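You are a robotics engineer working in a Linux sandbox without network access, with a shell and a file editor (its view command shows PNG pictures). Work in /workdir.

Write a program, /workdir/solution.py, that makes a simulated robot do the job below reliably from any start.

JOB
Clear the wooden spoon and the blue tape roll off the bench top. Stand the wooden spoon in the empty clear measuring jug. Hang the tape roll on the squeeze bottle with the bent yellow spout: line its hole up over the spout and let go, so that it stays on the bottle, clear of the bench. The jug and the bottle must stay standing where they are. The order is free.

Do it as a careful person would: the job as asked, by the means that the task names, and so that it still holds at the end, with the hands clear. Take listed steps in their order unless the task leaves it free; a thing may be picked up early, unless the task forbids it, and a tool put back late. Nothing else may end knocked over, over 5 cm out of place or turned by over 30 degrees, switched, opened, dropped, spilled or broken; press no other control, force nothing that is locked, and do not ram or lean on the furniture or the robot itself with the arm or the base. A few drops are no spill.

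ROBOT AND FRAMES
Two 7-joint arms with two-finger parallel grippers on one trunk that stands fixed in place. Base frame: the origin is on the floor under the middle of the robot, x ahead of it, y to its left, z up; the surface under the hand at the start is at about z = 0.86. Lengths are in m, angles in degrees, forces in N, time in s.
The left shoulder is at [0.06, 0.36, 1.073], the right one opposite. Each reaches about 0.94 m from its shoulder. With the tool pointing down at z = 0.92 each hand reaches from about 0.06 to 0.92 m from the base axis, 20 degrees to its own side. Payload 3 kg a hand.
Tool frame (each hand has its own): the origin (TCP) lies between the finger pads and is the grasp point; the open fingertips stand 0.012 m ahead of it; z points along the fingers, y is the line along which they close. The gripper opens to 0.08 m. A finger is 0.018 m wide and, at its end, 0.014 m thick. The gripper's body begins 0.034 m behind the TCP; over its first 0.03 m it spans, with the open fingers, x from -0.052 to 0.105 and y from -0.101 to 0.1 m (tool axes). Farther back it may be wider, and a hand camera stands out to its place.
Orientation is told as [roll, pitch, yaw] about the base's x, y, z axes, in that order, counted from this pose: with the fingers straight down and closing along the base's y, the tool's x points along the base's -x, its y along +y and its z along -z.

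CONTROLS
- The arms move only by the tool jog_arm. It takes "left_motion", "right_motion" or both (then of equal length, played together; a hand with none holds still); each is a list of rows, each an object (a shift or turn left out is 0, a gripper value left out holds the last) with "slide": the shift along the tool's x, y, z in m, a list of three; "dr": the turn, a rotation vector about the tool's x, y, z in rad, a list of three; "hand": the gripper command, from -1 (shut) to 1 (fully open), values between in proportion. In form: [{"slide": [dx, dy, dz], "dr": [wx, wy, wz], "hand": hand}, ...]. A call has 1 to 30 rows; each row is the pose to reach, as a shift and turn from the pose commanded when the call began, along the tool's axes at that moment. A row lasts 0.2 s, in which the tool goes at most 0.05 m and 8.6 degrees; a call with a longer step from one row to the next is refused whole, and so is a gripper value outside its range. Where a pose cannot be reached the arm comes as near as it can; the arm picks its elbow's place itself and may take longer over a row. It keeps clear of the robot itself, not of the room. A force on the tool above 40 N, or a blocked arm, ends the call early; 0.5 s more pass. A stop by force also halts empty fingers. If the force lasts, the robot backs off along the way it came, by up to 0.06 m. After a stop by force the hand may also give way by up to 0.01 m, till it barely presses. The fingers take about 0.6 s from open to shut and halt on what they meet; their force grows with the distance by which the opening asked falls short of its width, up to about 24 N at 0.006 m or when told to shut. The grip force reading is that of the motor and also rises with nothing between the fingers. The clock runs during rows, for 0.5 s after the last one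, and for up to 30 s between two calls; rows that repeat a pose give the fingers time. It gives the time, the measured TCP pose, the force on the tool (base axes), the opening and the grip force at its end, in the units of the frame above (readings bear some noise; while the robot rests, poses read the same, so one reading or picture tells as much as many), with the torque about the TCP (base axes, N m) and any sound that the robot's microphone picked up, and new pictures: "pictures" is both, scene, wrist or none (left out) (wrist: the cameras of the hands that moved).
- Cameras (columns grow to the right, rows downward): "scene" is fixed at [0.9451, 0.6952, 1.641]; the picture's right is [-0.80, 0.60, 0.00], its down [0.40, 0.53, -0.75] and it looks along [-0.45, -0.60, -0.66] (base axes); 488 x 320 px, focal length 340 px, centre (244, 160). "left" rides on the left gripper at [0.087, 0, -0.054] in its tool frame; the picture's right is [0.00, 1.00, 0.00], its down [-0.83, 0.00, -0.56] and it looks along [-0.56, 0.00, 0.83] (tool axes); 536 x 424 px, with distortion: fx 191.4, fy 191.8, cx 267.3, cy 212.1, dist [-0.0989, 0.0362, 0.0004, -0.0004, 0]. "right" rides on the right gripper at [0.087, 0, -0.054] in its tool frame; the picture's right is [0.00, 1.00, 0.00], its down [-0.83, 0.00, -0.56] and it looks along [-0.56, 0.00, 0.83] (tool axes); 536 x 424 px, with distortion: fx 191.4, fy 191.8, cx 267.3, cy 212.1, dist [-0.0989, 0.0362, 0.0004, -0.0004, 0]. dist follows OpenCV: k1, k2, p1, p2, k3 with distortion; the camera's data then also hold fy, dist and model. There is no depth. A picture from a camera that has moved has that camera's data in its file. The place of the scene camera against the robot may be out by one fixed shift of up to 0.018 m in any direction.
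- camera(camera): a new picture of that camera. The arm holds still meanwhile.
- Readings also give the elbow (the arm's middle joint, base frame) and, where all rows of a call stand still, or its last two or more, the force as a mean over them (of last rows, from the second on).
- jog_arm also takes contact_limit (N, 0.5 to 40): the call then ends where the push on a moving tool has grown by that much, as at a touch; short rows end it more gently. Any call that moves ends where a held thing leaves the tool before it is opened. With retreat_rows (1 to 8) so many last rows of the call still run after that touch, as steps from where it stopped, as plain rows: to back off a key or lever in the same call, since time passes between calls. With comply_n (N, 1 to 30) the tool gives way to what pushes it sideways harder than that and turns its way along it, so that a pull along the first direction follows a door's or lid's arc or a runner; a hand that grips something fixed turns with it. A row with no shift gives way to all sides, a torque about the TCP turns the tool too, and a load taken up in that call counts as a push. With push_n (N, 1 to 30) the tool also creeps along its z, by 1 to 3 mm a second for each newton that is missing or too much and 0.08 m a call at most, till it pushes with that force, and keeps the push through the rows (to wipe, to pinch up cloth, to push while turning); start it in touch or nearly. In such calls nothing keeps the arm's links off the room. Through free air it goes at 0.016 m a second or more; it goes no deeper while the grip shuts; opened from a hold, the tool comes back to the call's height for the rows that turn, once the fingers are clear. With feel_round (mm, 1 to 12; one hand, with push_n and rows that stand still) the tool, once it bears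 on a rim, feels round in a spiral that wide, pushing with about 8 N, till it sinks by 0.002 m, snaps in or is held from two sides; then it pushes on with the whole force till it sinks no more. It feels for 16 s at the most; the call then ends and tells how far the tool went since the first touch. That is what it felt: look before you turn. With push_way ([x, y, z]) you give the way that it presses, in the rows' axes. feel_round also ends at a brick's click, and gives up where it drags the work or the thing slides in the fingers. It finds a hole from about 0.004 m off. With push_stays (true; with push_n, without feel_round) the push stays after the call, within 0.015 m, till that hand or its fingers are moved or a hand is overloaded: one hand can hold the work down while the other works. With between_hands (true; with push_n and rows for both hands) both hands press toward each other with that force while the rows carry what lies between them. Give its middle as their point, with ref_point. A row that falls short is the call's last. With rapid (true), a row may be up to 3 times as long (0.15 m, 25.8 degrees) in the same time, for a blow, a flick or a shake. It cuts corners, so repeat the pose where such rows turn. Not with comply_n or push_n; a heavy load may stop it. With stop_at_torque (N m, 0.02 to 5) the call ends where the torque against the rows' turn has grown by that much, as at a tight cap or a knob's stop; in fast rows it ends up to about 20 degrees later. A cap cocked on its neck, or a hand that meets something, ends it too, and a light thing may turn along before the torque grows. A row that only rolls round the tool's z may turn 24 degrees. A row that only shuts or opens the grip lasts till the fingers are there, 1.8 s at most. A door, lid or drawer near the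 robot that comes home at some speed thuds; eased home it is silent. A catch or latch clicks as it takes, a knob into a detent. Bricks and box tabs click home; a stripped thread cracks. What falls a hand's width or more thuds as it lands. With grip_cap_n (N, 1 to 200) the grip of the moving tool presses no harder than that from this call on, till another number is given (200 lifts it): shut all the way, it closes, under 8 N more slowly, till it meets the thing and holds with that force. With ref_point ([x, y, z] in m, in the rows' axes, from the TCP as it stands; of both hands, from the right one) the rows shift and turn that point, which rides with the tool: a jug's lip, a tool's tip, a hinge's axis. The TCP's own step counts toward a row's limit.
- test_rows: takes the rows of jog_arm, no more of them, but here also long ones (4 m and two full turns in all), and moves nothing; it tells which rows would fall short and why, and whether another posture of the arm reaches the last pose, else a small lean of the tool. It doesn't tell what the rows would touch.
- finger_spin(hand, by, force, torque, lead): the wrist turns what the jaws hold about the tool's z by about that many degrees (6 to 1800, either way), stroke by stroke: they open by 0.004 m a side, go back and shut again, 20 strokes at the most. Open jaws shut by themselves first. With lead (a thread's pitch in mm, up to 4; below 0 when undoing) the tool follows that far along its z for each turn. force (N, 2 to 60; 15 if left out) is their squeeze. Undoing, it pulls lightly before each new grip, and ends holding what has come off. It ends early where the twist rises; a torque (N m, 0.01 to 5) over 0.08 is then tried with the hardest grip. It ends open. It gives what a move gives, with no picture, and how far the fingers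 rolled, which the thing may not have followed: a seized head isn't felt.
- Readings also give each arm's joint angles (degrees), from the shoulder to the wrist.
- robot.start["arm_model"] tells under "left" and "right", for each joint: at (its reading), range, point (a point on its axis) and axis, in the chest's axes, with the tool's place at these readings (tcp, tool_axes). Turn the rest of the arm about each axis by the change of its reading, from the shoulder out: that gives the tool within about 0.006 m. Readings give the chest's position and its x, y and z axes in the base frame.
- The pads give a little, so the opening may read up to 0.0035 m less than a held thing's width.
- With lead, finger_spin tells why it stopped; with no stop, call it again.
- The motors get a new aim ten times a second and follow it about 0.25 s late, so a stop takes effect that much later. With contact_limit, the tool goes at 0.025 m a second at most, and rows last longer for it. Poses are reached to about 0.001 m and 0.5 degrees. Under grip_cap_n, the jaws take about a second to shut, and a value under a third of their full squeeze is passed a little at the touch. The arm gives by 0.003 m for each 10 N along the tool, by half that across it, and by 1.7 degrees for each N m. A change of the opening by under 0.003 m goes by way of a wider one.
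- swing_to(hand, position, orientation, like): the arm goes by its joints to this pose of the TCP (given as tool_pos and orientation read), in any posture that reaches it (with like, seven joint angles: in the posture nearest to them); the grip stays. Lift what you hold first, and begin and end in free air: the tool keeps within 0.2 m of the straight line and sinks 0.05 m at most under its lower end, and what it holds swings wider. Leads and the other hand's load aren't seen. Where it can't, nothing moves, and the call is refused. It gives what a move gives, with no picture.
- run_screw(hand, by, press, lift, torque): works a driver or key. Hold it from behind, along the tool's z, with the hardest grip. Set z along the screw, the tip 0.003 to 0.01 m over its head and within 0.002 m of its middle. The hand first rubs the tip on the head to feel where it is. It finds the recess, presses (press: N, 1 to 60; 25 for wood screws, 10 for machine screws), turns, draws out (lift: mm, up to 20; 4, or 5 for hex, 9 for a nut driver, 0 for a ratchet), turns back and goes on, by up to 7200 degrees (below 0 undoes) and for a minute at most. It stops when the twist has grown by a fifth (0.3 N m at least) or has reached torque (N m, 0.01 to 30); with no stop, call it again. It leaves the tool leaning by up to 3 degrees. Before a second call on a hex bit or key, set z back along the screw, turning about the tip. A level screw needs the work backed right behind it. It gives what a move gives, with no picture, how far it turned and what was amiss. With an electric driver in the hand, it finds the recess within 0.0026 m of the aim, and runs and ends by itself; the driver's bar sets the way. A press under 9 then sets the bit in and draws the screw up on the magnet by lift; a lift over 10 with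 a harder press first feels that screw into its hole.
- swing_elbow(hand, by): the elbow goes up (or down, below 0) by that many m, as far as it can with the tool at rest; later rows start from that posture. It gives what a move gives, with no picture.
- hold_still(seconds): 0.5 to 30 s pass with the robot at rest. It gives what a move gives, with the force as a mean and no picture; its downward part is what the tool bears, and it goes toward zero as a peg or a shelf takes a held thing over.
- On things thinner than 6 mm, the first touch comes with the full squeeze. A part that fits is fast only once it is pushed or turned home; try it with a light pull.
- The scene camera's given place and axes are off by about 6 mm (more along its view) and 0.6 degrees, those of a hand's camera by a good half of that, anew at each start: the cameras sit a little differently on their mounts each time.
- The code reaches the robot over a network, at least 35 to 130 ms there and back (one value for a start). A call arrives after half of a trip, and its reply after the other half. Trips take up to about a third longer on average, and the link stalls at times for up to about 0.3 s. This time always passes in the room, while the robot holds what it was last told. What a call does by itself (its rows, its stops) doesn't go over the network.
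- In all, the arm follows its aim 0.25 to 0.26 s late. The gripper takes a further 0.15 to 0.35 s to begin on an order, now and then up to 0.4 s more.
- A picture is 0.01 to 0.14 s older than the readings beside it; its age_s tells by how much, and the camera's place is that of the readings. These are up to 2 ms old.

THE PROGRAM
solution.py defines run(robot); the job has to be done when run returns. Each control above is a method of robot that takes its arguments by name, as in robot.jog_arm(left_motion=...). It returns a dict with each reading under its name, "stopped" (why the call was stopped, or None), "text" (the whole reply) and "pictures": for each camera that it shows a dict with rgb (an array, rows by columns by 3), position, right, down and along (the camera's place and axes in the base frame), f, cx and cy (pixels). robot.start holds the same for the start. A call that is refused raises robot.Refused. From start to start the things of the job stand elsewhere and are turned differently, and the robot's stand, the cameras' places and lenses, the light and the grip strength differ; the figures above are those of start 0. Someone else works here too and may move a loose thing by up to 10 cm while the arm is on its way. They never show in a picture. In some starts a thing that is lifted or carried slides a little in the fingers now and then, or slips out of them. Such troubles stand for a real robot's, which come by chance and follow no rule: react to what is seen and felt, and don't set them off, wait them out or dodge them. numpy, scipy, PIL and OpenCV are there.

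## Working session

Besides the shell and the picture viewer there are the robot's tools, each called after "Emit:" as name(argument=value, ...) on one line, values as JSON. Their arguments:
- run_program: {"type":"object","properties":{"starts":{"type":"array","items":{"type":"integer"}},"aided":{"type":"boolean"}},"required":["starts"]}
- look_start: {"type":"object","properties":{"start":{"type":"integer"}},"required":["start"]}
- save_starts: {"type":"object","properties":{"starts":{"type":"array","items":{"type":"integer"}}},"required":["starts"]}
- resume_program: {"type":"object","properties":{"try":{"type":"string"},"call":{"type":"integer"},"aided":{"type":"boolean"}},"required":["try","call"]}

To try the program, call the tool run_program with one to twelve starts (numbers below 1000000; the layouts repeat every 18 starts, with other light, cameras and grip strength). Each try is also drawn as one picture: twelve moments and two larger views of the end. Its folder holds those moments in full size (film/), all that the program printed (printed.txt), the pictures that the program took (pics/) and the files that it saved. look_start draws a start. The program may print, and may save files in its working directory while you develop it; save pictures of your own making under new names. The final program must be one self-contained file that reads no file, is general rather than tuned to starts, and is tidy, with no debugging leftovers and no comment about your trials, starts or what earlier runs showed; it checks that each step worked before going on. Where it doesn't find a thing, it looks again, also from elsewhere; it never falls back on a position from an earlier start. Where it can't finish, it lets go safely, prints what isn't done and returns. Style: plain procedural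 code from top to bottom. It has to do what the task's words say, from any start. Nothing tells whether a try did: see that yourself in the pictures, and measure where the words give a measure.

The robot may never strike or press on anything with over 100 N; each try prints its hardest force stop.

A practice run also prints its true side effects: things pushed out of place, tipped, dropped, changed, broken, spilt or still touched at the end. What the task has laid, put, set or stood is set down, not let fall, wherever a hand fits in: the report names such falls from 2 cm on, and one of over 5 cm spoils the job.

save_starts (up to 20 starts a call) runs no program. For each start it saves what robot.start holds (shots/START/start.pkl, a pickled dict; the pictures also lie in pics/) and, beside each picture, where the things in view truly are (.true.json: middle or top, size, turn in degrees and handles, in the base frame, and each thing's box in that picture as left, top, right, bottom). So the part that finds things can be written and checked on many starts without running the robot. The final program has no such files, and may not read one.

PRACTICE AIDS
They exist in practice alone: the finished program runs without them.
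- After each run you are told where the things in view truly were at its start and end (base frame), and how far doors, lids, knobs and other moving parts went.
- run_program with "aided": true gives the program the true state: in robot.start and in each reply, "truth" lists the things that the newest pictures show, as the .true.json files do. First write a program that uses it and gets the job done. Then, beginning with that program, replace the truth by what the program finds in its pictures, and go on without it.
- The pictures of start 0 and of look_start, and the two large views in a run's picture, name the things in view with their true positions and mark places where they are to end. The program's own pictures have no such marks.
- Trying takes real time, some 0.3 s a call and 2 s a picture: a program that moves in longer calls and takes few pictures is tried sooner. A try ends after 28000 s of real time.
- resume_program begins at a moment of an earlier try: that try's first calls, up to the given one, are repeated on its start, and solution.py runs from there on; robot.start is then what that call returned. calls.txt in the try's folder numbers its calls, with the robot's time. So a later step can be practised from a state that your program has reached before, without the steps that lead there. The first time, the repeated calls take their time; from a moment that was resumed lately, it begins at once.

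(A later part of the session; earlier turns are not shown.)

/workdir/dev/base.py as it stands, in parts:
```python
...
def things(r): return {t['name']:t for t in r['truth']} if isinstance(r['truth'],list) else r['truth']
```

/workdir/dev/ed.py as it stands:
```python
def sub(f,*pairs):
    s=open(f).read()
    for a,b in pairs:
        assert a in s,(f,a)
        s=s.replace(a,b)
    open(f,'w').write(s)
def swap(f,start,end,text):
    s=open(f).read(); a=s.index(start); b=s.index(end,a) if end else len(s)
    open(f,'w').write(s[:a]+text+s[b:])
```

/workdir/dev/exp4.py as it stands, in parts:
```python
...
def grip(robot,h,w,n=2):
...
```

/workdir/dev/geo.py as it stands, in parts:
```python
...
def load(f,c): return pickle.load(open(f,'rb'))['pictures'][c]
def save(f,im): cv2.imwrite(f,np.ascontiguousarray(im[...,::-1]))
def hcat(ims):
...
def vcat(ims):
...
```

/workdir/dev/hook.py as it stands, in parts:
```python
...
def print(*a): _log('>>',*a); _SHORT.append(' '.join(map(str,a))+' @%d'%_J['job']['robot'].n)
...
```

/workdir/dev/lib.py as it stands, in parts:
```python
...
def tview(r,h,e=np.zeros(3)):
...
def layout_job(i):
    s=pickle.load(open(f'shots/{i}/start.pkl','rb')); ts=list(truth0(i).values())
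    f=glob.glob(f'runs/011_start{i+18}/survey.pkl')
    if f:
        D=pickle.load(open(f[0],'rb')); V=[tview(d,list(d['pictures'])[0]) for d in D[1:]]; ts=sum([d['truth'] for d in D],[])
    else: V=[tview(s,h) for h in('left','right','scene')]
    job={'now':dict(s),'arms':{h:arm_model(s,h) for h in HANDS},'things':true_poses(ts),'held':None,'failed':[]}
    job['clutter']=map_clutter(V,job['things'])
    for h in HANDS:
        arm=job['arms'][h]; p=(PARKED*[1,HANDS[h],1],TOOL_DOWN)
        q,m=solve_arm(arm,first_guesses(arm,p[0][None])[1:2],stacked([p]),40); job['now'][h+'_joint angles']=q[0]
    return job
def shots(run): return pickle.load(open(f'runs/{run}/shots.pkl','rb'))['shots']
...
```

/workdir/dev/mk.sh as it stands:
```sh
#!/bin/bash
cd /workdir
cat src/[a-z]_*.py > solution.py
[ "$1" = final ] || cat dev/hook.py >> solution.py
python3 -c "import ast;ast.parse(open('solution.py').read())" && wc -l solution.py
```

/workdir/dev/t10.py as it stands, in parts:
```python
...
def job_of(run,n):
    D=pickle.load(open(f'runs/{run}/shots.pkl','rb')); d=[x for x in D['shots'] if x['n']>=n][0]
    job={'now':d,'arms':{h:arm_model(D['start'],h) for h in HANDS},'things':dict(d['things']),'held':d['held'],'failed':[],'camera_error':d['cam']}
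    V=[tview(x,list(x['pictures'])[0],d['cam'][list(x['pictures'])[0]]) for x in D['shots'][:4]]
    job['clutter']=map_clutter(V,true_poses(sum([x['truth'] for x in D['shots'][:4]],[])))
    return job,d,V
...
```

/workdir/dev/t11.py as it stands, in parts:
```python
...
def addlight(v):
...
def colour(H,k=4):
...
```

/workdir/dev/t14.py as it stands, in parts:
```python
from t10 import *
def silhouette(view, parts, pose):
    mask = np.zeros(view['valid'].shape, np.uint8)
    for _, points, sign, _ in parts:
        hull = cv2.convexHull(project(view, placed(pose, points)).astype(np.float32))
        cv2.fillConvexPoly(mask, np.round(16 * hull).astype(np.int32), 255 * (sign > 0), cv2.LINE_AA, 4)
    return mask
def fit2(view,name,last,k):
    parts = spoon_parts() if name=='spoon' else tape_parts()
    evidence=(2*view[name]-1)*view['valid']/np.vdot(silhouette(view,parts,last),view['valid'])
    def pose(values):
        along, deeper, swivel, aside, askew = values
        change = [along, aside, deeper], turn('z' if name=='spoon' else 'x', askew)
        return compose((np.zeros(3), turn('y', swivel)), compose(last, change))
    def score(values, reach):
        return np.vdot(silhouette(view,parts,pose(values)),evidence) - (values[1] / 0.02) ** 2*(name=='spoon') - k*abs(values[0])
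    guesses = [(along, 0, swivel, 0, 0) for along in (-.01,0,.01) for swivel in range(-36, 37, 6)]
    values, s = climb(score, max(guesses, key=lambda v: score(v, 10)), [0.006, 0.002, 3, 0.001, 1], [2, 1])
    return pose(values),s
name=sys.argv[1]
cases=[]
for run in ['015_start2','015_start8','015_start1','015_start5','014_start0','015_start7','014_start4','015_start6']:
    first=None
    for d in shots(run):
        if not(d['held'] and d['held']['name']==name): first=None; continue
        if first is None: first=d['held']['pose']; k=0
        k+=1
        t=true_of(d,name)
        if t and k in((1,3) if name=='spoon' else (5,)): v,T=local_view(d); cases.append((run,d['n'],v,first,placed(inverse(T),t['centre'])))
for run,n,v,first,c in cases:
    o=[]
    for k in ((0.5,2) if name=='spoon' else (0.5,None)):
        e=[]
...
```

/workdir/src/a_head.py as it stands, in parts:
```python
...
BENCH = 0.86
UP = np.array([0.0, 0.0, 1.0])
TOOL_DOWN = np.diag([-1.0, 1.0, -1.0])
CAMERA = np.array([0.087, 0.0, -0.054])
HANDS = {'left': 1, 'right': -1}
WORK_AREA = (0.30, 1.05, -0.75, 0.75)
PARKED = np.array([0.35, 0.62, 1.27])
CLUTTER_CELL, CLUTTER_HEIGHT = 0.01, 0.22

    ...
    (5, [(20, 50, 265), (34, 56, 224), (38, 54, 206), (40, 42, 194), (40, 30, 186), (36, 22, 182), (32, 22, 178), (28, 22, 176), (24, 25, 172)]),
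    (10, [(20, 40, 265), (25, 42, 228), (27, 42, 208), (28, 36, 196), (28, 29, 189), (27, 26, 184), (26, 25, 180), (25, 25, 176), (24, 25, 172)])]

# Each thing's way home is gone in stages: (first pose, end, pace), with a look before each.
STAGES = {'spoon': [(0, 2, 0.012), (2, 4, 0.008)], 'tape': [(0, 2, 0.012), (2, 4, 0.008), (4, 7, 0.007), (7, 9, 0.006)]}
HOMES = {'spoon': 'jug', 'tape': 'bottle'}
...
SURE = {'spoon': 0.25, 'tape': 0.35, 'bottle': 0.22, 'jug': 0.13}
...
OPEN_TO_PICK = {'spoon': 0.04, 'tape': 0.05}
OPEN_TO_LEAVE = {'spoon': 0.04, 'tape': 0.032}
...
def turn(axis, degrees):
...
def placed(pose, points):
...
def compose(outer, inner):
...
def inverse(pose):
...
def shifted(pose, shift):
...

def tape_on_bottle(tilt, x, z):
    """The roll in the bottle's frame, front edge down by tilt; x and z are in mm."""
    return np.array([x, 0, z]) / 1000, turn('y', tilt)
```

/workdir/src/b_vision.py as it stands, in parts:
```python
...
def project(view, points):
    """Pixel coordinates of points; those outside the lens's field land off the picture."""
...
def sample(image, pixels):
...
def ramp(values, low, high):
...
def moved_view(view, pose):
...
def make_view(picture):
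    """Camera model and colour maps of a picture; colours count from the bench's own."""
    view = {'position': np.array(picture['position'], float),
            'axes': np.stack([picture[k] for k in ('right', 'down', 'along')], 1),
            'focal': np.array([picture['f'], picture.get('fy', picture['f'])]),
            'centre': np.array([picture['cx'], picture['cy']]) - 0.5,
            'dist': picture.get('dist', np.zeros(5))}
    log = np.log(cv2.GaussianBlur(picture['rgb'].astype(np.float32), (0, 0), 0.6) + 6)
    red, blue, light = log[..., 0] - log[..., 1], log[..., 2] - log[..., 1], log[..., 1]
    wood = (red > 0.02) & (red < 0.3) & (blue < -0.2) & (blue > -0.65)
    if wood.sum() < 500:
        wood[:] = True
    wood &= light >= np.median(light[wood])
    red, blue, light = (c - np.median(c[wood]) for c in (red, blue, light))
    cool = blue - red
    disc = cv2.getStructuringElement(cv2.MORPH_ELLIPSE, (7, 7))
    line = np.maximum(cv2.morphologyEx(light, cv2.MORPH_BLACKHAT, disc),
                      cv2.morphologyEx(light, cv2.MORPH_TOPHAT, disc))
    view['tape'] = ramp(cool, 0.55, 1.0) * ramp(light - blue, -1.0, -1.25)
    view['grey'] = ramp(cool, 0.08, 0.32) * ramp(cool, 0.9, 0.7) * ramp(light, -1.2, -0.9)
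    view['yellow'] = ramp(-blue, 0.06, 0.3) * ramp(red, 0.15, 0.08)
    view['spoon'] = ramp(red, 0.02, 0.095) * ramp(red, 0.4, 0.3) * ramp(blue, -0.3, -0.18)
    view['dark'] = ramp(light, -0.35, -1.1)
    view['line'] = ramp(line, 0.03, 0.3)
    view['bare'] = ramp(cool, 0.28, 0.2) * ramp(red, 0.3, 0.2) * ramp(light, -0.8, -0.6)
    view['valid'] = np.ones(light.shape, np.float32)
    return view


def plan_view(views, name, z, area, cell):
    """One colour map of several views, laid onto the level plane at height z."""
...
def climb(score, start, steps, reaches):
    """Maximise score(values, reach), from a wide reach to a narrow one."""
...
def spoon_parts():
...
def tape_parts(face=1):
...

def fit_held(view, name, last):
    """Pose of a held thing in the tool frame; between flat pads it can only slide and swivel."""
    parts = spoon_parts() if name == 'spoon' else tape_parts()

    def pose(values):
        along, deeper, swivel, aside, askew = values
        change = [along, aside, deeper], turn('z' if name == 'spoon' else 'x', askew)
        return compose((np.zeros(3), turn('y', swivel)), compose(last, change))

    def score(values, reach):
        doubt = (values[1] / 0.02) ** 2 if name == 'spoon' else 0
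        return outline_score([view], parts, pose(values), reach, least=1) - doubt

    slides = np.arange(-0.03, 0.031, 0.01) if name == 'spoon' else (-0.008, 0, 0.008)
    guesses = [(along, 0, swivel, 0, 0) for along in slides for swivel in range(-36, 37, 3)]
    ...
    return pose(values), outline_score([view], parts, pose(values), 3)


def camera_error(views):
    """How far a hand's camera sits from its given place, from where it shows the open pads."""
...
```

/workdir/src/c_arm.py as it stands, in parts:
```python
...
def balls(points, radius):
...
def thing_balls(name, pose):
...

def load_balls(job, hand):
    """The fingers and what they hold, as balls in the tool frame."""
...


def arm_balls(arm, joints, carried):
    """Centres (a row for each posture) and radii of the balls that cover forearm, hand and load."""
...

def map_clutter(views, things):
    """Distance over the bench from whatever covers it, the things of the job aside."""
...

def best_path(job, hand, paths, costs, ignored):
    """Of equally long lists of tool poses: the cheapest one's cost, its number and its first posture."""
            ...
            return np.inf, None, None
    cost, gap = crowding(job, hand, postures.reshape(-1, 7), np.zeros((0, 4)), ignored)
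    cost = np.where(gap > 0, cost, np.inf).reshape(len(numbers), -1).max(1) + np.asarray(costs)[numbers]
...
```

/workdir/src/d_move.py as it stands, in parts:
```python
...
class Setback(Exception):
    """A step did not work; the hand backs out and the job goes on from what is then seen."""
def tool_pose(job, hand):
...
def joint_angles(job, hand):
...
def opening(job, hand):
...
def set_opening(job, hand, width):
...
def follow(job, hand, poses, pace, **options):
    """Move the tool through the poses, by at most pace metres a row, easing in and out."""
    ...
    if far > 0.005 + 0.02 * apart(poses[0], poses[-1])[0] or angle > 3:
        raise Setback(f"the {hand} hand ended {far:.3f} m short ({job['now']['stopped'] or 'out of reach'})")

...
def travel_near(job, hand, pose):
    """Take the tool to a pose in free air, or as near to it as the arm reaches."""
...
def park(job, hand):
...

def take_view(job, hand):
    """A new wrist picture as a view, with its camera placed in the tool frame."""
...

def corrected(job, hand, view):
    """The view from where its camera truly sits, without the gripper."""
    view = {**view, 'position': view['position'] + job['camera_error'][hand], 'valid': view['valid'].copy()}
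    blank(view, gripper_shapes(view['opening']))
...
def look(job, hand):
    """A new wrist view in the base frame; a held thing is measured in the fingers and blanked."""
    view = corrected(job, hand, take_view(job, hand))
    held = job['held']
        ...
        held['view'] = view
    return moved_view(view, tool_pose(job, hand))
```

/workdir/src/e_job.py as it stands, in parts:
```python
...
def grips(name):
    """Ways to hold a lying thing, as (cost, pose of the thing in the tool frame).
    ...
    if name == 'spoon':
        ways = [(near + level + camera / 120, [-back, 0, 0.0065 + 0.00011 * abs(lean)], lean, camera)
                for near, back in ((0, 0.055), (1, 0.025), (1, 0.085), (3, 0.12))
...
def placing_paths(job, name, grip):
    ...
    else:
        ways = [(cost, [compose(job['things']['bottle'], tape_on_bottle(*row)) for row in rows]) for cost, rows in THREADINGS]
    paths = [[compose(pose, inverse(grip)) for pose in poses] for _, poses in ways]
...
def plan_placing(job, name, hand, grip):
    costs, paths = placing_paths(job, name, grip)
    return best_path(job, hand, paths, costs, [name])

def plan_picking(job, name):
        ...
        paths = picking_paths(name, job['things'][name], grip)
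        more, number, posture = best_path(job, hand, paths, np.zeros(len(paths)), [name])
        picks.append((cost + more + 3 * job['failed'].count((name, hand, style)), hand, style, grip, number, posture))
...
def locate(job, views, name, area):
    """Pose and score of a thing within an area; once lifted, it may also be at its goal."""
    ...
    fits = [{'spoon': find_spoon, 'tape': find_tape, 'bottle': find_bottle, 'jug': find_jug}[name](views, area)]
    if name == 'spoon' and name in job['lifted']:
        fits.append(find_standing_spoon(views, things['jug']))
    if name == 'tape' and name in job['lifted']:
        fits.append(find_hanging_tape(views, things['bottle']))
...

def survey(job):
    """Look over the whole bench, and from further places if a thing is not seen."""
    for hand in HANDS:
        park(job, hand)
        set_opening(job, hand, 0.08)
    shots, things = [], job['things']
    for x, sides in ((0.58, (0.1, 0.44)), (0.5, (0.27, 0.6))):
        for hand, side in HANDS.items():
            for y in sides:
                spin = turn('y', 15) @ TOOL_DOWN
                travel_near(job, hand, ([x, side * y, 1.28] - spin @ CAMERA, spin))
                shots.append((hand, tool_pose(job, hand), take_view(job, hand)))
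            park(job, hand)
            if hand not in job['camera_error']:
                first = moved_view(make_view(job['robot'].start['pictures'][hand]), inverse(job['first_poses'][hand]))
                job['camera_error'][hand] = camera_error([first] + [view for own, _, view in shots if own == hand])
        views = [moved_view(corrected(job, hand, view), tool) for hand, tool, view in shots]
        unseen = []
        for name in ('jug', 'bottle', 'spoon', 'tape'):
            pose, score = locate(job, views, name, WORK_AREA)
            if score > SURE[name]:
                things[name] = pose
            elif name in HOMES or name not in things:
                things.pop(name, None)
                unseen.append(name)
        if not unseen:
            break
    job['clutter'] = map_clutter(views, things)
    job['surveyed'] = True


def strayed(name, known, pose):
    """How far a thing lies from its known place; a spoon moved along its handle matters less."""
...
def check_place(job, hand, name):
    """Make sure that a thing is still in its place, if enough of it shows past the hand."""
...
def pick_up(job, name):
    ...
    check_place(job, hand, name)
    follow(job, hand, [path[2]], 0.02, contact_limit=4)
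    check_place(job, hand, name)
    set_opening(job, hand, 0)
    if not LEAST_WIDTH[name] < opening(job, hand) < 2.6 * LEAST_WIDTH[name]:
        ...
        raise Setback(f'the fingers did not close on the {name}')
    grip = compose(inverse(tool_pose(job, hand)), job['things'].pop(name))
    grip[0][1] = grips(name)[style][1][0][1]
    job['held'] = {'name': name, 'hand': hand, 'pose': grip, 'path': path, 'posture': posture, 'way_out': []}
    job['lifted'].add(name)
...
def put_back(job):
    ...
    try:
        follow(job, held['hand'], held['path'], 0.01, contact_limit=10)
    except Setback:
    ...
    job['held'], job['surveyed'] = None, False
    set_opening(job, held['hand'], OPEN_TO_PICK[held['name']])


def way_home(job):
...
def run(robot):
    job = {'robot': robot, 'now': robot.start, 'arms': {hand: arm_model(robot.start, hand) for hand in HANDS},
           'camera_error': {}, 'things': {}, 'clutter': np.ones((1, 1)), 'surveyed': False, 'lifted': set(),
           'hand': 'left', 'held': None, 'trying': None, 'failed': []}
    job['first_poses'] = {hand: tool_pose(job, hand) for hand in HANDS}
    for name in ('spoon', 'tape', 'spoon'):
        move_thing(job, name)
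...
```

```bash
cd /workdir && cat > /tmp/e3.py <<'EOF'
exec(open('dev/ed.py').read())
swap('src/b_vision.py','def fit_held','def camera_error','''def silhouette(view, parts, pose):
    mask = np.zeros(view['valid'].shape, np.uint8)
    for _, points, sign, _ in parts:
        hull = cv2.convexHull(project(view, placed(pose, points)).astype(np.float32))
        cv2.fillConvexPoly(mask, np.round(16 * hull).astype(np.int32), 255 * (sign > 0), cv2.LINE_AA, 4)
    return mask


def fit_held(view, name, last):
    """Pose of a held thing in the tool frame, from the area that its colour fills.

    Between flat pads it can slide and swivel, but hardly shift or turn in any other way.
    """
    parts = spoon_parts() if name == 'spoon' else tape_parts()
    evidence = (2 * view[name] - 1) * view['valid'] / (1 + np.vdot(silhouette(view, parts, last), view['valid']))

    def pose(values):
        along, deeper, swivel, aside, askew = values
        change = [along, aside, deeper], turn('z' if name == 'spoon' else 'x', askew)
        return compose((np.zeros(3), turn('y', swivel)), compose(last, change))

    def score(values, _):
        doubt = abs(values[0]) + ((values[1] / 0.02) ** 2 if name == 'spoon' else 0)
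        return np.vdot(silhouette(view, parts, pose(values)), evidence) - doubt

    guesses = [(along, 0, swivel, 0, 0) for along in (-0.012, 0, 0.012) for swivel in range(-42, 43, 6)]
    values, best = climb(score, max(guesses, key=lambda v: score(v, 0)), [0.006, 0.002, 3, 0.001, 1], [2, 1])
    return pose(values), best


''')
sub('src/a_head.py',
(""",
    (10, [(20, 40, 265), (25, 42, 228), (27, 42, 208), (28, 36, 196), (28, 29, 189), (27, 26, 184), (26, 25, 180), (25, 25, 176), (24, 25, 172)])]""","]"),
("CLUTTER_CELL, CLUTTER_HEIGHT = 0.01, 0.22","CLUTTER_CELL, CLUTTER_HEIGHT = 0.006, 0.22"))
swap('src/c_arm.py','def load_balls','def arm_balls','''def finger_balls(width):
    return np.array([[0, side * (width / 2 + y), z, radius]
                     for side in (-1, 1) for y, z, radius in ((0.007, 0.003, 0.009), (0.015, -0.021, 0.013))])


def load_balls(job, hand):
    """The fingers and what they hold, as balls in the tool frame."""
    fingers, held = finger_balls(opening(job, hand)), job['held']
    return np.vstack([fingers, thing_balls(held['name'], held['pose'])]) if held else fingers


''')
swap('src/c_arm.py','def map_clutter','def best_path','''def signed_distance(solid):
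    return CLUTTER_CELL * (ndimage.distance_transform_edt(~solid) - ndimage.distance_transform_edt(solid))


def map_clutter(views, things):
    """Two grids of distances over the bench, from whatever is on it besides the things of the job.

    The first is from the places that look dark from every side, and so are solid. The second is
    from the whole space above any covered part of the bench, which may or may not be.
    """
    sides = [np.arange(*ends, CLUTTER_CELL) for ends in (WORK_AREA[:2], WORK_AREA[2:], (BENCH, BENCH + 0.3))]
    points = np.stack(np.meshgrid(*sides, indexing='ij'), -1)
    seen, light, bare = 0, False, False
    for view in views:
        pixels = project(view, points)
        shown = sample(view['valid'], pixels) > 0.9
        seen = seen + shown
        light = light | shown & (sample(cv2.dilate(view['dark'], np.ones((3, 3))), pixels) < 0.8)
        bare = bare | shown[..., 0] & (sample(view['bare'], pixels[:, :, 0]) > 0.5)
    foreign = np.ones(bare.shape, bool)
    for pose in things.values():
        foreign &= np.linalg.norm(points[:, :, 0, :2] - pose[0][:2], axis=-1) > 0.068
    covered = ndimage.binary_opening(foreign & ~bare & (seen[..., 0] > 0), np.ones((3, 3)))[..., None]
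    solid = ndimage.binary_opening(covered & ~light & (seen > 2), np.ones((2, 2, 2)))
    solid[0, 0, 0] = True
    return signed_distance(solid), signed_distance(covered & (points[..., 2] < BENCH + CLUTTER_HEIGHT) | solid)


def crowding(job, hand, joints, carried, ignored):
    """For each posture, a cost for coming near anything, and the least gap to a known thing."""
    other = 'left' if hand == 'right' else 'right'
    centres, radii = arm_balls(job['arms'][other], joint_angles(job, other)[None], np.zeros((0, 4)))
    solids = np.vstack([balls(centres[0], radii + 0.03)[radii > 0.025]]
                       + [thing_balls(name, pose) for name, pose in job['things'].items() if name not in ignored])
    centres, radii = arm_balls(job['arms'][hand], joints, carried)
    gap = np.array([(cdist(row, solids[:, :3]) - solids[:, 3]).min(1) for row in centres]) - radii
    cells = np.moveaxis(centres - [WORK_AREA[0], WORK_AREA[2], BENCH], -1, 0) / CLUTTER_CELL
    dark, doubtful = (ndimage.map_coordinates(grid, cells, order=1, mode='nearest') - radii for grid in job['clutter'])
    above = centres[..., 2] - BENCH - radii
    cost = 0.0
    for room, margin, weight in ((gap, 0.04, 3), (above, 0.015, 3), (dark, 0.025, 6), (doubtful, 0.03, 0.5)):
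        lack = np.maximum(1 - room / margin, 0)
        cost = cost + weight * (lack.max(1) ** 2 + 5 * (lack ** 2).mean(1))
    return cost, gap.min(1)


''')
sub('src/c_arm.py',
("def best_path(job, hand, paths, costs, ignored):","def best_path(job, hand, paths, costs, carried, ignored):"),
("crowding(job, hand, postures.reshape(-1, 7), np.zeros((0, 4)), ignored)","crowding(job, hand, postures.reshape(-1, 7), carried, ignored)"))
sub('src/e_job.py',
("""        ways = [(cost, [compose(job['things']['bottle'], tape_on_bottle(*row)) for row in rows]) for cost, rows in THREADINGS]""",
"""        ways = [(cost + abs(spin) / 40, [compose(job['things']['bottle'], tape_on_bottle(*row, spin)) for row in rows])
                for cost, rows in THREADINGS for spin in (0, -20, 20, -40, 40)]"""),
("return best_path(job, hand, paths, costs, [name])","return best_path(job, hand, paths, costs, finger_balls(OPEN_TO_LEAVE[name]), [name])"),
("np.zeros(len(paths)), [name])","np.zeros(len(paths)), np.zeros((0, 4)), [name])"),
("""    follow(job, hand, [path[2]], 0.02, contact_limit=4)
    check_place(job, hand, name)
""","""    follow(job, hand, [path[2]], 0.003, contact_limit=4)
"""),
("""    grip = compose(inverse(tool_pose(job, hand)), job['things'].pop(name))
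    grip[0][1] = grips(name)[style][1][0][1]
""","""    grip = shifted(grip, compose(inverse(tool_pose(job, hand)), path[2])[0] * [1, 0, 1])
    del job['things'][name]
"""),
("'clutter': np.ones((1, 1))","'clutter': np.ones((2, 1, 1, 1))"),
("""        follow(job, held['hand'], held['path'], 0.01, contact_limit=10)""","""        follow(job, held['hand'], [shifted(held['path'][2], 0.002 * UP)], 0.004, contact_limit=10)"""),
("""    set_opening(job, held['hand'], OPEN_TO_PICK[held['name']])
""","""    set_opening(job, held['hand'], OPEN_TO_PICK[held['name']])
    follow(job, held['hand'], held['path'][:1], 0.015)
"""))
sub('src/a_head.py',
('''def tape_on_bottle(tilt, x, z):
    """The roll in the bottle's frame, front edge down by tilt; x and z are in mm."""
    return np.array([x, 0, z]) / 1000, turn('y', tilt)''','''def tape_on_bottle(tilt, x, z, spin=0):
    """The roll in the bottle's frame, front edge down by tilt; x and z are in mm."""
    return np.array([x, 0, z]) / 1000, turn('y', tilt) @ turn('z', spin)'''))
EOF
python3 /tmp/e3.py; cat dev/t7.py
cat > dev/t12.py <<'EOF'
from t11 import *
ims=[]
for run in sys.argv[1:]:
    t=time.time(); job,d,V=job_of(run,18); print(time.time()-t)
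    for v in V: addlight(v)
    top=np.stack([plan_view(V,c,BENCH,WORK_AREA,0.002) for c in ['light']*3],-1); top=np.clip(150*np.exp(top/1.2),0,255).astype(np.uint8)
    D,F=job['clutter']; H=((D<0)*np.arange(D.shape[2])*CLUTTER_CELL).max(2); H[(H==0)&(F[...,1]<0)]=-1
    ims.append(hcat([top[120:],colour(H,3)[120:]]))
save('pics/st2.png',vcat(ims))
EOF
python3 dev/t12.py 015_start1 015_start2 015_start6 015_start7 015_start8
```

```text
from lib import *
for i in range(18):
    job=layout_job(i)
    for n in('spoon','tape'):
        t0=time.time()
        try:
            hand,style,grip,num,q=plan_picking(job,n)
        except (Setback,KeyError) as e: print(i,e); continue
        t=time.time()-t0
        paths=picking_paths(n,job['things'][n],grip); c1=best_path(job,hand,paths,np.zeros(len(paths)),[n])[0]
        c2,k,q2=plan_placing(job,n,hand,grip)
        print(i,n,hand,style,'pick %.1f'%c1,num,q.round(),'place %.1f'%c2,k,q2.round(),'%.1fs'%t)
1.6664412021636963
1.2219667434692383
1.2598912715911865
1.1553118228912354
1.1551222801208496
```

View /workdir/pics/st2.png

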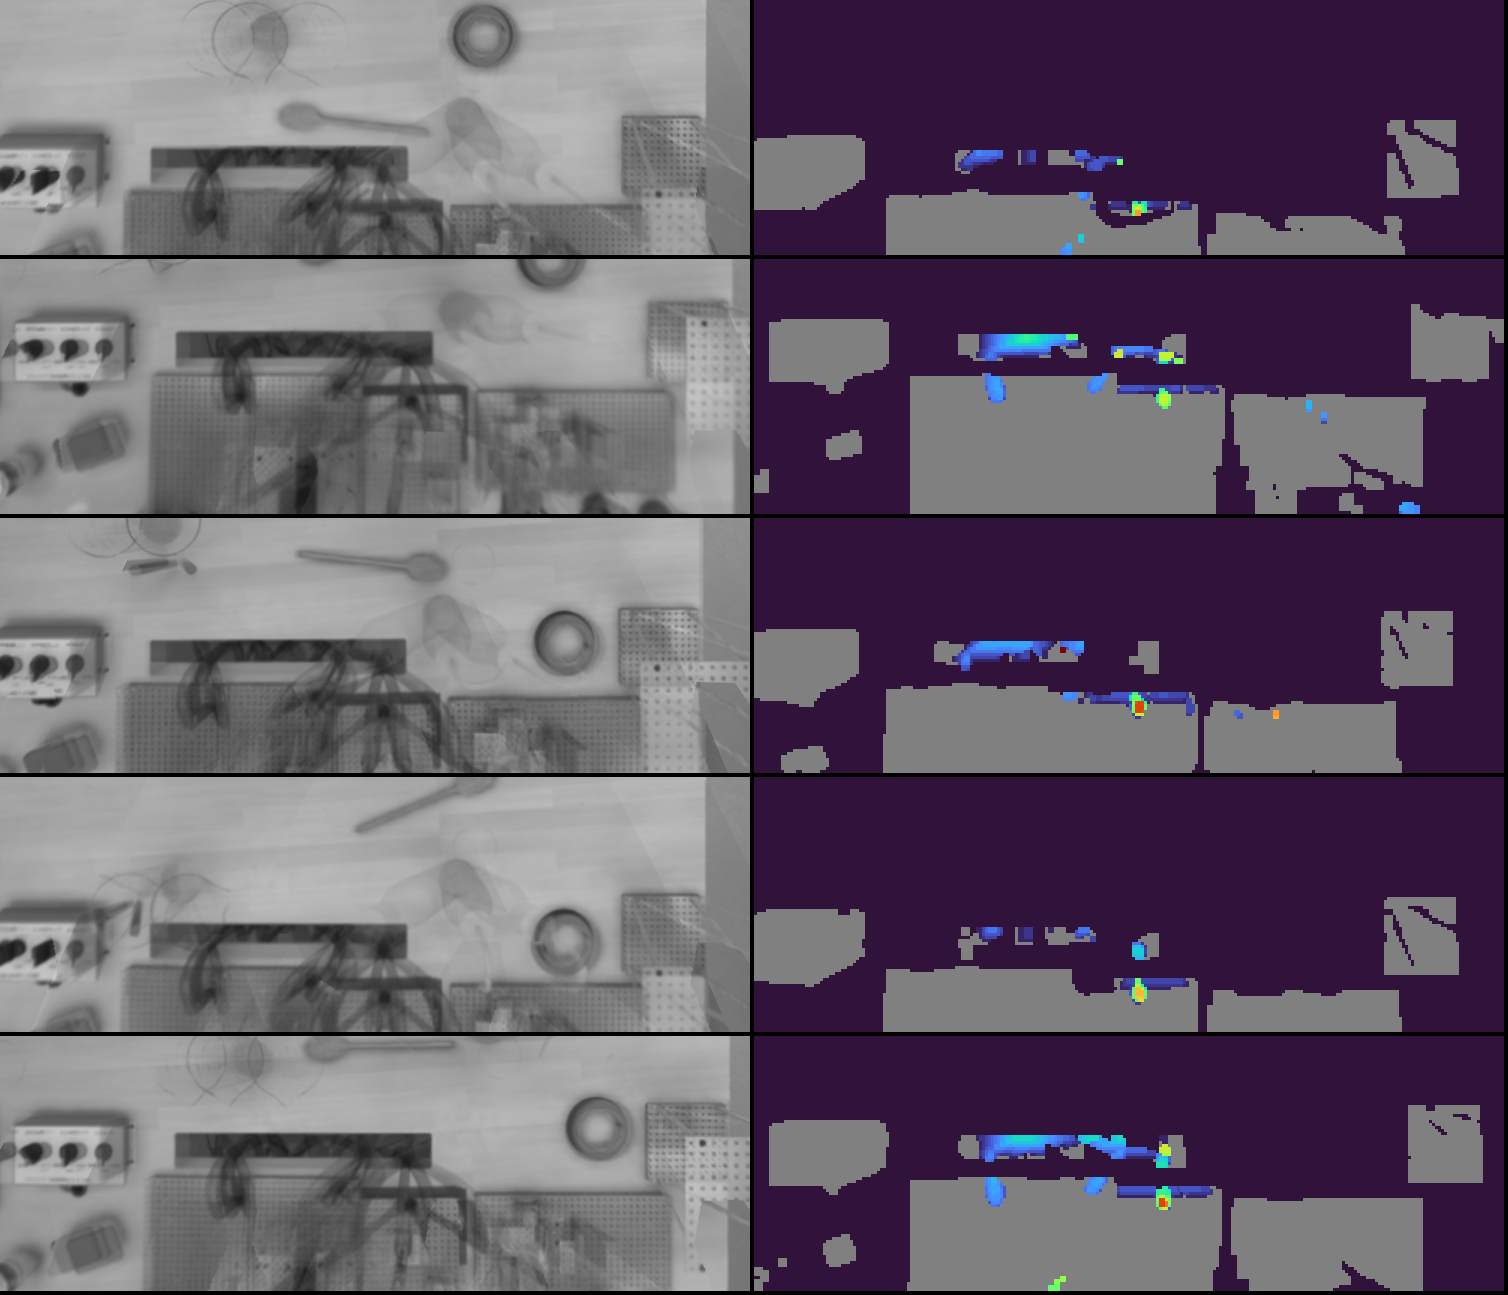

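```bash
cd /workdir && cat > dev/t12.py <<'EOF'
from t11 import *
cell=0.006
sides=[np.arange(*e,cell) for e in ((0.68,1.0),(-0.45,0.3),(BENCH,BENCH+0.3))]; P=np.stack(np.meshgrid(*sides,indexing='ij'),-1)
ims=[]
for run in sys.argv[1:]:
    job,d,V=job_of(run,18); st=pickle.load(open(f'runs/{run}/shots.pkl','rb'))['start']
    V+=[tview(st,h,d['cam'][h]) for h in HANDS]
    for v in V: addlight(v)
    px=[project(v,P) for v in V]; S=np.array([sample(v['valid'],p)>.9 for v,p in zip(V,px)]); row=[]
    for er,th,n in ((1,-.9,6),(3,-1.2,6),(3,-1.4,6),(3,-1.4,4)):
        L=np.array([sample(cv2.erode(v['light'],np.ones((er,er))),p) for v,p in zip(V,px)])
        s=(np.where(S,L,-9)[:n].max(0)<th)&(S[:n].sum(0)>=3)
        row.append(colour((s*np.arange(s.shape[2])*cell).max(2),3))
    ims.append(hcat(row))
save('pics/st2.png',vcat(ims))
EOF
python3 dev/t12.py 015_start1 015_start2 015_start6 015_start7 015_start8 015_start5 014_start0
```

```text
(no output)
```

View /workdir/pics/st2.png

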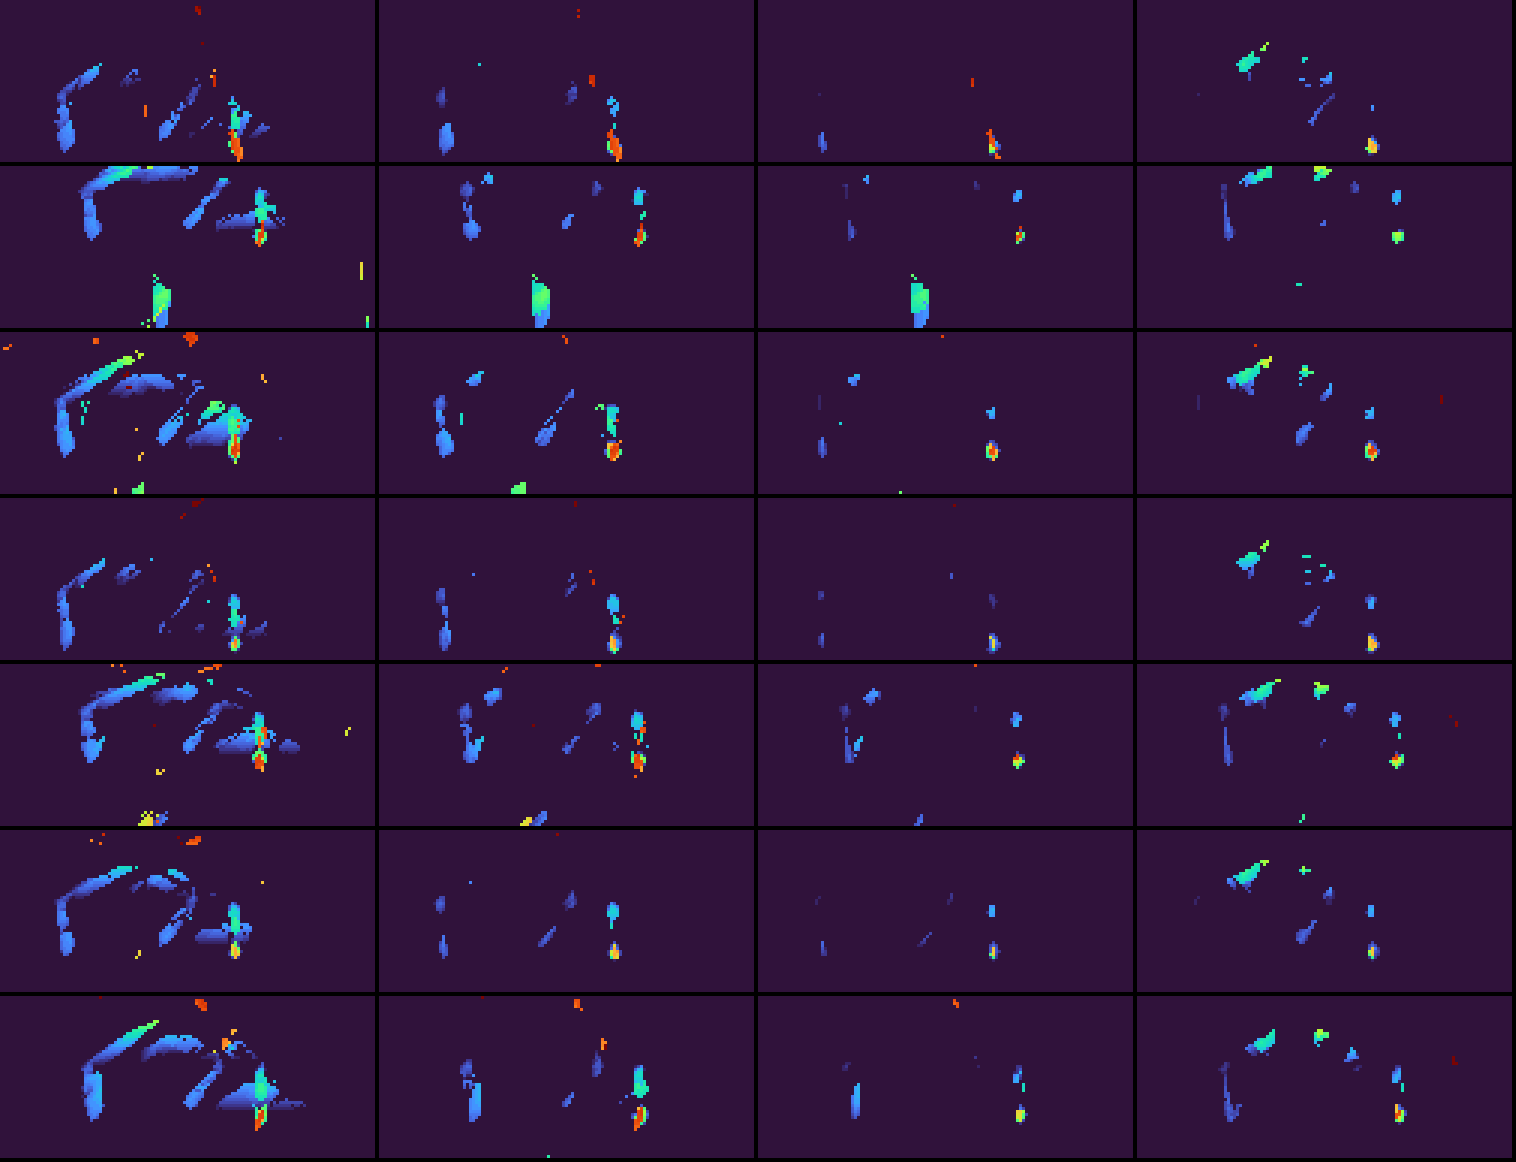

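```bash
cd /workdir && cat > /tmp/e4.py <<'EOF'
exec(open('dev/ed.py').read())
sub('src/b_vision.py',("    view['line'] = ramp(line","    view['black'] = ramp(cv2.erode(light, np.ones((3, 3))), -1.0, -1.4)\n    view['line'] = ramp(line"))
swap('src/c_arm.py','def map_clutter','def crowding','''def map_clutter(views, things):
    """Two grids of distances over the bench, from whatever is on it besides the things of the job.

    The first is from the places that look black from every side, and so are solid. The second is
    from the whole space above any covered part of the bench, which may or may not be.
    """
    sides = [np.arange(*ends, CLUTTER_CELL) for ends in (WORK_AREA[:2], WORK_AREA[2:], (BENCH, BENCH + 0.3))]
    points = np.stack(np.meshgrid(*sides, indexing='ij'), -1)
    seen, solid, covered = 0, True, True
    for view in views:
        pixels = project(view, points)
        shown = sample(view['valid'], pixels) > 0.9
        seen = seen + shown
        solid = solid & ~(shown & (sample(view['black'], pixels) < 0.5))
        covered = covered & ~(shown[..., :1] & (sample(view['bare'], pixels[:, :, :1]) > 0.5))
    for pose in things.values():
        seen *= np.linalg.norm(points[:, :, :1, :2] - pose[0][:2], axis=-1) > 0.068
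    heights = sides[2] - BENCH
    covered = ndimage.binary_opening(covered & (seen[..., :1] > 0), np.ones((3, 3, 1)))
    solid &= seen > 2
    solid &= ndimage.binary_propagation(solid & (heights < 0.03), mask=ndimage.binary_dilation(solid, iterations=2))
    solid[0, 0, 0] = True
    return signed_distance(solid), signed_distance(solid | (covered & (heights < CLUTTER_HEIGHT)))


''')
swap('src/d_move.py','def take_view','def corrected','''def wrist_view(job, hand, reply):
    """The wrist picture of a reply as a view, with its camera placed in the tool frame."""
    tool = tool_pose(job, hand)
    view = moved_view(make_view(reply['pictures'][hand]), inverse(tool))
    return {**view, 'hand': hand, 'tool': tool, 'opening': opening(job, hand)}


def take_view(job, hand):
    return wrist_view(job, hand, job['robot'].camera(camera=hand))


''')
sub('src/d_move.py',
("def corrected(job, hand, view):","def corrected(job, view):"),
("job['camera_error'][hand], 'valid'","job['camera_error'][view['hand']], 'valid'"),
("corrected(job, hand, take_view(job, hand))","corrected(job, take_view(job, hand))"),
("    return moved_view(view, tool_pose(job, hand))\n","    return moved_view(view, view['tool'])\n"))
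swap('src/e_job.py','def survey','def strayed','''def survey(job):
    """Look over the whole bench, and from further places if a thing is not seen."""
    for hand in HANDS:
        park(job, hand)
        set_opening(job, hand, 0.08)
    shots, things = list(job['first_views']), job['things']
    for x, sides in ((0.58, (0.1, 0.44)), (0.5, (0.27, 0.6))):
        for hand, side in HANDS.items():
            for y in sides:
                spin = turn('y', 15) @ TOOL_DOWN
                travel_near(job, hand, ([x, side * y, 1.28] - spin @ CAMERA, spin))
                shots.append(take_view(job, hand))
            park(job, hand)
            if hand not in job['camera_error']:
                job['camera_error'][hand] = camera_error([view for view in shots if view['hand'] == hand])
        views = [moved_view(corrected(job, view), view['tool']) for view in shots]
        unseen = []
        for name in ('jug', 'bottle', 'spoon', 'tape'):
            pose, score = locate(job, views[len(HANDS):], name, WORK_AREA)
            if score > SURE[name]:
                things[name] = pose
            elif name in HOMES or name not in things:
                things.pop(name, None)
                unseen.append(name)
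        if not unseen:
            break
    job['clutter'] = map_clutter(views, things)
    job['surveyed'] = True


''')
sub('src/e_job.py',
("    job['first_poses'] = {hand: tool_pose(job, hand) for hand in HANDS}\n","    job['first_views'] = [wrist_view(job, hand, robot.start) for hand in HANDS]\n"),
("    if name == 'spoon' and name in job['lifted']:","    if name == 'spoon' and name in job['lifted'] and 'jug' in things:"),
("    if name == 'tape' and name in job['lifted']:","    if name == 'tape' and name in job['lifted'] and 'bottle' in things:"))
sub('dev/lib.py',("    job['clutter']=map_clutter(V,job['things'])","    job['clutter']=map_clutter(V+[tview(s,h) for h in HANDS],job['things'])"))
sub('dev/t10.py',("job['clutter']=map_clutter(V,","job['clutter']=map_clutter(V+[tview(D['start'],h,d['cam'][h]) for h in HANDS],"))
sub('dev/t7.py',("np.zeros(len(paths)),[n])","np.zeros(len(paths)),np.zeros((0,4)),[n])"),("for i in range(18):","def one(i):"),("print(i,e)","print(i,e,flush=True)"),("'%.1fs'%t)","'%.1fs'%t,flush=True)"))
open('dev/t7.py','a').write("import multiprocessing as mp\nmp.Pool(4).map(one,range(18),1)\n")
EOF
python3 /tmp/e4.py; nproc; OMP_NUM_THREADS=1 OPENBLAS_NUM_THREADS=1 python3 dev/t7.py | sort -k2,2 -k1,1n
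```

```text
2
0 spoon right 0 pick 0.1 0 [ 15.  -3.   4. 142.  -2.  33.   9.] place 0.4 15 [-18.  13.   3.  90.  38. 112.  51.] 1.6s
1 spoon right 8 pick 6.2 0 [ 35.  60. -25.  45.  28.  76. 113.] place 0.9 17 [ 30.  13.  -2. 100. -56. 104. -57.] 1.6s
2 spoon right 1 pick 0.2 0 [ 46.  15.   0. 115.  -8.  55. -54.] place 0.8 9 [ -14.   -8.   -3.  116.   36.  111. -134.] 0.9s
3 spoon right 0 pick 1.1 0 [ 37.  20.  -1. 109.  -9.  46.  59.] place 0.3 12 [  3.  12.  -1.  91. -39. 112. -51.] 1.8s
4 spoon right 0 pick 0.3 0 [37. 38. -4. 80. -6. 61. 84.] place 0.3 18 [ 11.  22. -12.  79. -41. 106. -62.] 1.2s
5 spoon left 22 pick 1.9 0 [ -4.  39.  30.  86.   0.  52. -72.] place 0.8 20 [  46.   43.    1.   44.   -7.   53. -170.] 1.1s
6 spoon right 0 pick 0.2 0 [  9.  21.  20. 110.  -0.  46. -56.] place 0.4 18 [-18.   1.   1. 105.  36. 112.  46.] 0.9s
7 spoon right 0 pick 0.2 0 [ 29.  29.   7.  94.   5.  55. -81.] place 0.3 9 [ 16.  37. -17.  57. -38. 106. -73.] 1.1s
8 spoon left 6 pick 0.3 0 [ 14.  14.  18. 120.   4.  43. -60.] place 0.3 21 [  50.   38.   -2.   72.  -13.   19. -163.] 0.8s
9 spoon right 0 pick 2.0 0 [ 49.  28. -25.  99.   5.  59. 110.] place 0.4 21 [-10.  -1.  14. 106. -33. 115. -42.] 1.8s
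10 spoon right 0 pick 0.4 0 [50. 32. -5. 90. -6. 58. 90.] place 0.4 12 [ 20.  25.  -3.  74. -45. 106. -65.] 1.3s
11 spoon right 6 pick 0.7 0 [  31.   45.   20.   68.  -15.   77. -178.] place 0.3 18 [ 11.   5.  14. 105. -40. 106. -49.] 1.5s
12 spoon right 4 pick 1.1 0 [ 63.  32. -28.  96.  -7.  56.  94.] place 0.2 4 [ -5.  -7.  10. 110. -19. 112. -32.] 1.5s
13 spoon right 8 pick 1.0 0 [27. 38.  7. 78. -3. 70. 19.] place 0.9 12 [ 36.  24.  -4.  84. -53. 110. -58.] 1.5s
14 spoon right 0 pick 0.3 0 [  10.   11.   10.  121.    7.   52. -120.] place 0.4 18 [  7.   5.   1. 101. -39. 110. -50.] 1.3s
15 spoon left 0 pick 0.2 0 [ 25.  13.   9. 121.  -3.  38.   2.] place 0.4 3 [  57.   43.  -11.   58.  -24.   34. -139.] 1.2s
16 spoon right 0 pick 0.2 0 [ 41.  23.   1. 105.  -8.  47.  51.] place 0.3 13 [ 20.  30. -15.  68. -39. 107. -66.] 0.7s
17 spoon right 0 pick 0.6 0 [  15.   30.   14.   92.   -0.   63. -125.] place 0.3 17 [ 15.   2.  14. 103. -38. 111. -48.] 0.7s
0 tape left 6 pick 0.2 1 [ -4.   6.  -6. 135.  -3.  19.   8.] place 4.3 0 [ 19.   8.   4. 100.  -0.  73. -77.] 3.0s
1 tape left 8 pick 0.2 11 [ 11.  22.   9. 102.  -2.  76.   6.] place 4.5 1 [  -2.   27.   12.   75.   -2.   73. -130.] 3.3s
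2 tape left 8 pick 0.2 10 [  1.   2.   9. 129.  -8.  67. -16.] place 4.3 0 [  5.  -1.   9. 111.   0.  70. -80.] 3.9s
3 tape left 2 pick 0.3 2 [   9.   19.   -7.  115.  -16.   30. -135.] place 4.3 0 [  1.  14.  13.  91.  -3.  75. -52.] 2.9s
4 tape left 6 pick 0.2 1 [ -9.   5.  -5. 137.  -0.  18.   2.] place 4.3 0 [  18.   -2.   -4.  112.   -0.   70. -105.] 3.2s
5 tape left 2 pick 0.2 14 [-9. 37.  7. 78.  5. 83. 26.] place 4.2 0 [ 16.  23.  18.  79.  -7.  79. -75.] 3.2s
6 tape left 8 pick 0.2 5 [ 13.  28. -14.  99. -17.  51. -94.] place 4.2 0 [  2.  16.  16.  89.  -4.  76. -72.] 3.1s
7 tape left 10 pick 0.3 4 [  16.   39.  -19.   86.  -24.   44. -102.] place 10.7 10 [  11.   29.    1.   73.   -3.   67. -166.] 2.2s
8 tape left 6 pick 0.3 2 [  3.  17. -14. 119.  -6.  26.  25.] place 4.1 0 [  6. -10.   3. 120.   1.  69.  21.] 3.0s
9 tape left 10 pick 0.3 14 [-3. 37.  8. 80. 13. 91. 31.] place 4.9 0 [  14.    9.    0.  101.   -3.   58. -164.] 2.8s
10 tape left 8 pick 0.2 5 [ 15.  22. -14. 107. -19.  49. -91.] place 4.2 0 [  7.  24.   5.  77.  -2.  79. -79.] 2.7s
11 tape left 2 pick 0.1 12 [ -8.  12.  -5. 117.  -3.  71. -11.] place 4.2 0 [  2.  34.   5.  61.  -3.  85. -83.] 3.0s
12 tape left 6 pick 0.3 1 [  2.  14.  -9. 123.  -2.  23.  10.] place 4.4 0 [  19.   -0.    5.  109.    0.   71. -102.] 2.8s
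13 tape left 0 pick 0.3 22 [ 22.  47. -18.  70.  27.  47. -34.] place 4.5 0 [   3.   -1.   -2.  111.   -0.   70. -139.] 2.5s
14 tape left 2 pick 0.2 12 [ 2. 31.  9. 88. -1. 81. 10.] place 4.4 0 [ -9. -16.   3. 127.   1.  69. -51.] 3.4s
15 tape left 6 pick 0.3 2 [-14.  31.   4.  96. -14.  35.  29.] place 4.1 0 [  0.  -1.   3. 111.   0.  70.  29.] 2.7s
16 tape left 0 pick 0.6 18 [  -7.   49.   -3.   61.   23.   75. -106.] place 5.5 5 [-2. 14.  8. 92. -2. 75. -7.] 1.2s
17 tape left 6 pick 0.2 19 [-20.  27.  12.  98.  18.  55. -95.] place 4.3 0 [  22.   -1.   -5.  110.   -0.   70. -105.] 1.4s
```

```bash
cd /workdir && cat > /tmp/e5.py <<'EOF'
exec(open('dev/ed.py').read())
sub('src/a_head.py',("STAGES = {'spoon': [(0, 2, 0.012), (2, 4, 0.008)], 'tape': [(0, 2, 0.012), (2, 4, 0.008), (4, 7, 0.007), (7, 9, 0.006)]}",
"STAGES = {'spoon': [(0, 2, 0.012), (2, 3, 0.008), (3, 4, 0.006)],\n          'tape': [(0, 2, 0.012), (2, 4, 0.008), (4, 7, 0.007), (7, 9, 0.006), (8, 9, 0.006)]}"))
sub('src/e_job.py',("near + level + camera / 120","near + level + camera / 75"))
sub('src/d_move.py',("""        raise Setback(f"the {hand} hand ended {far:.3f} m short ({job['now']['stopped'] or 'out of reach'})")""",
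"""        raise Setback(f'the {hand} hand ended {far:.3f} m and {angle:.0f} degrees short of its aim')"""))
EOF
python3 /tmp/e5.py; bash dev/mk.sh
```

```text
1135 solution.py
```

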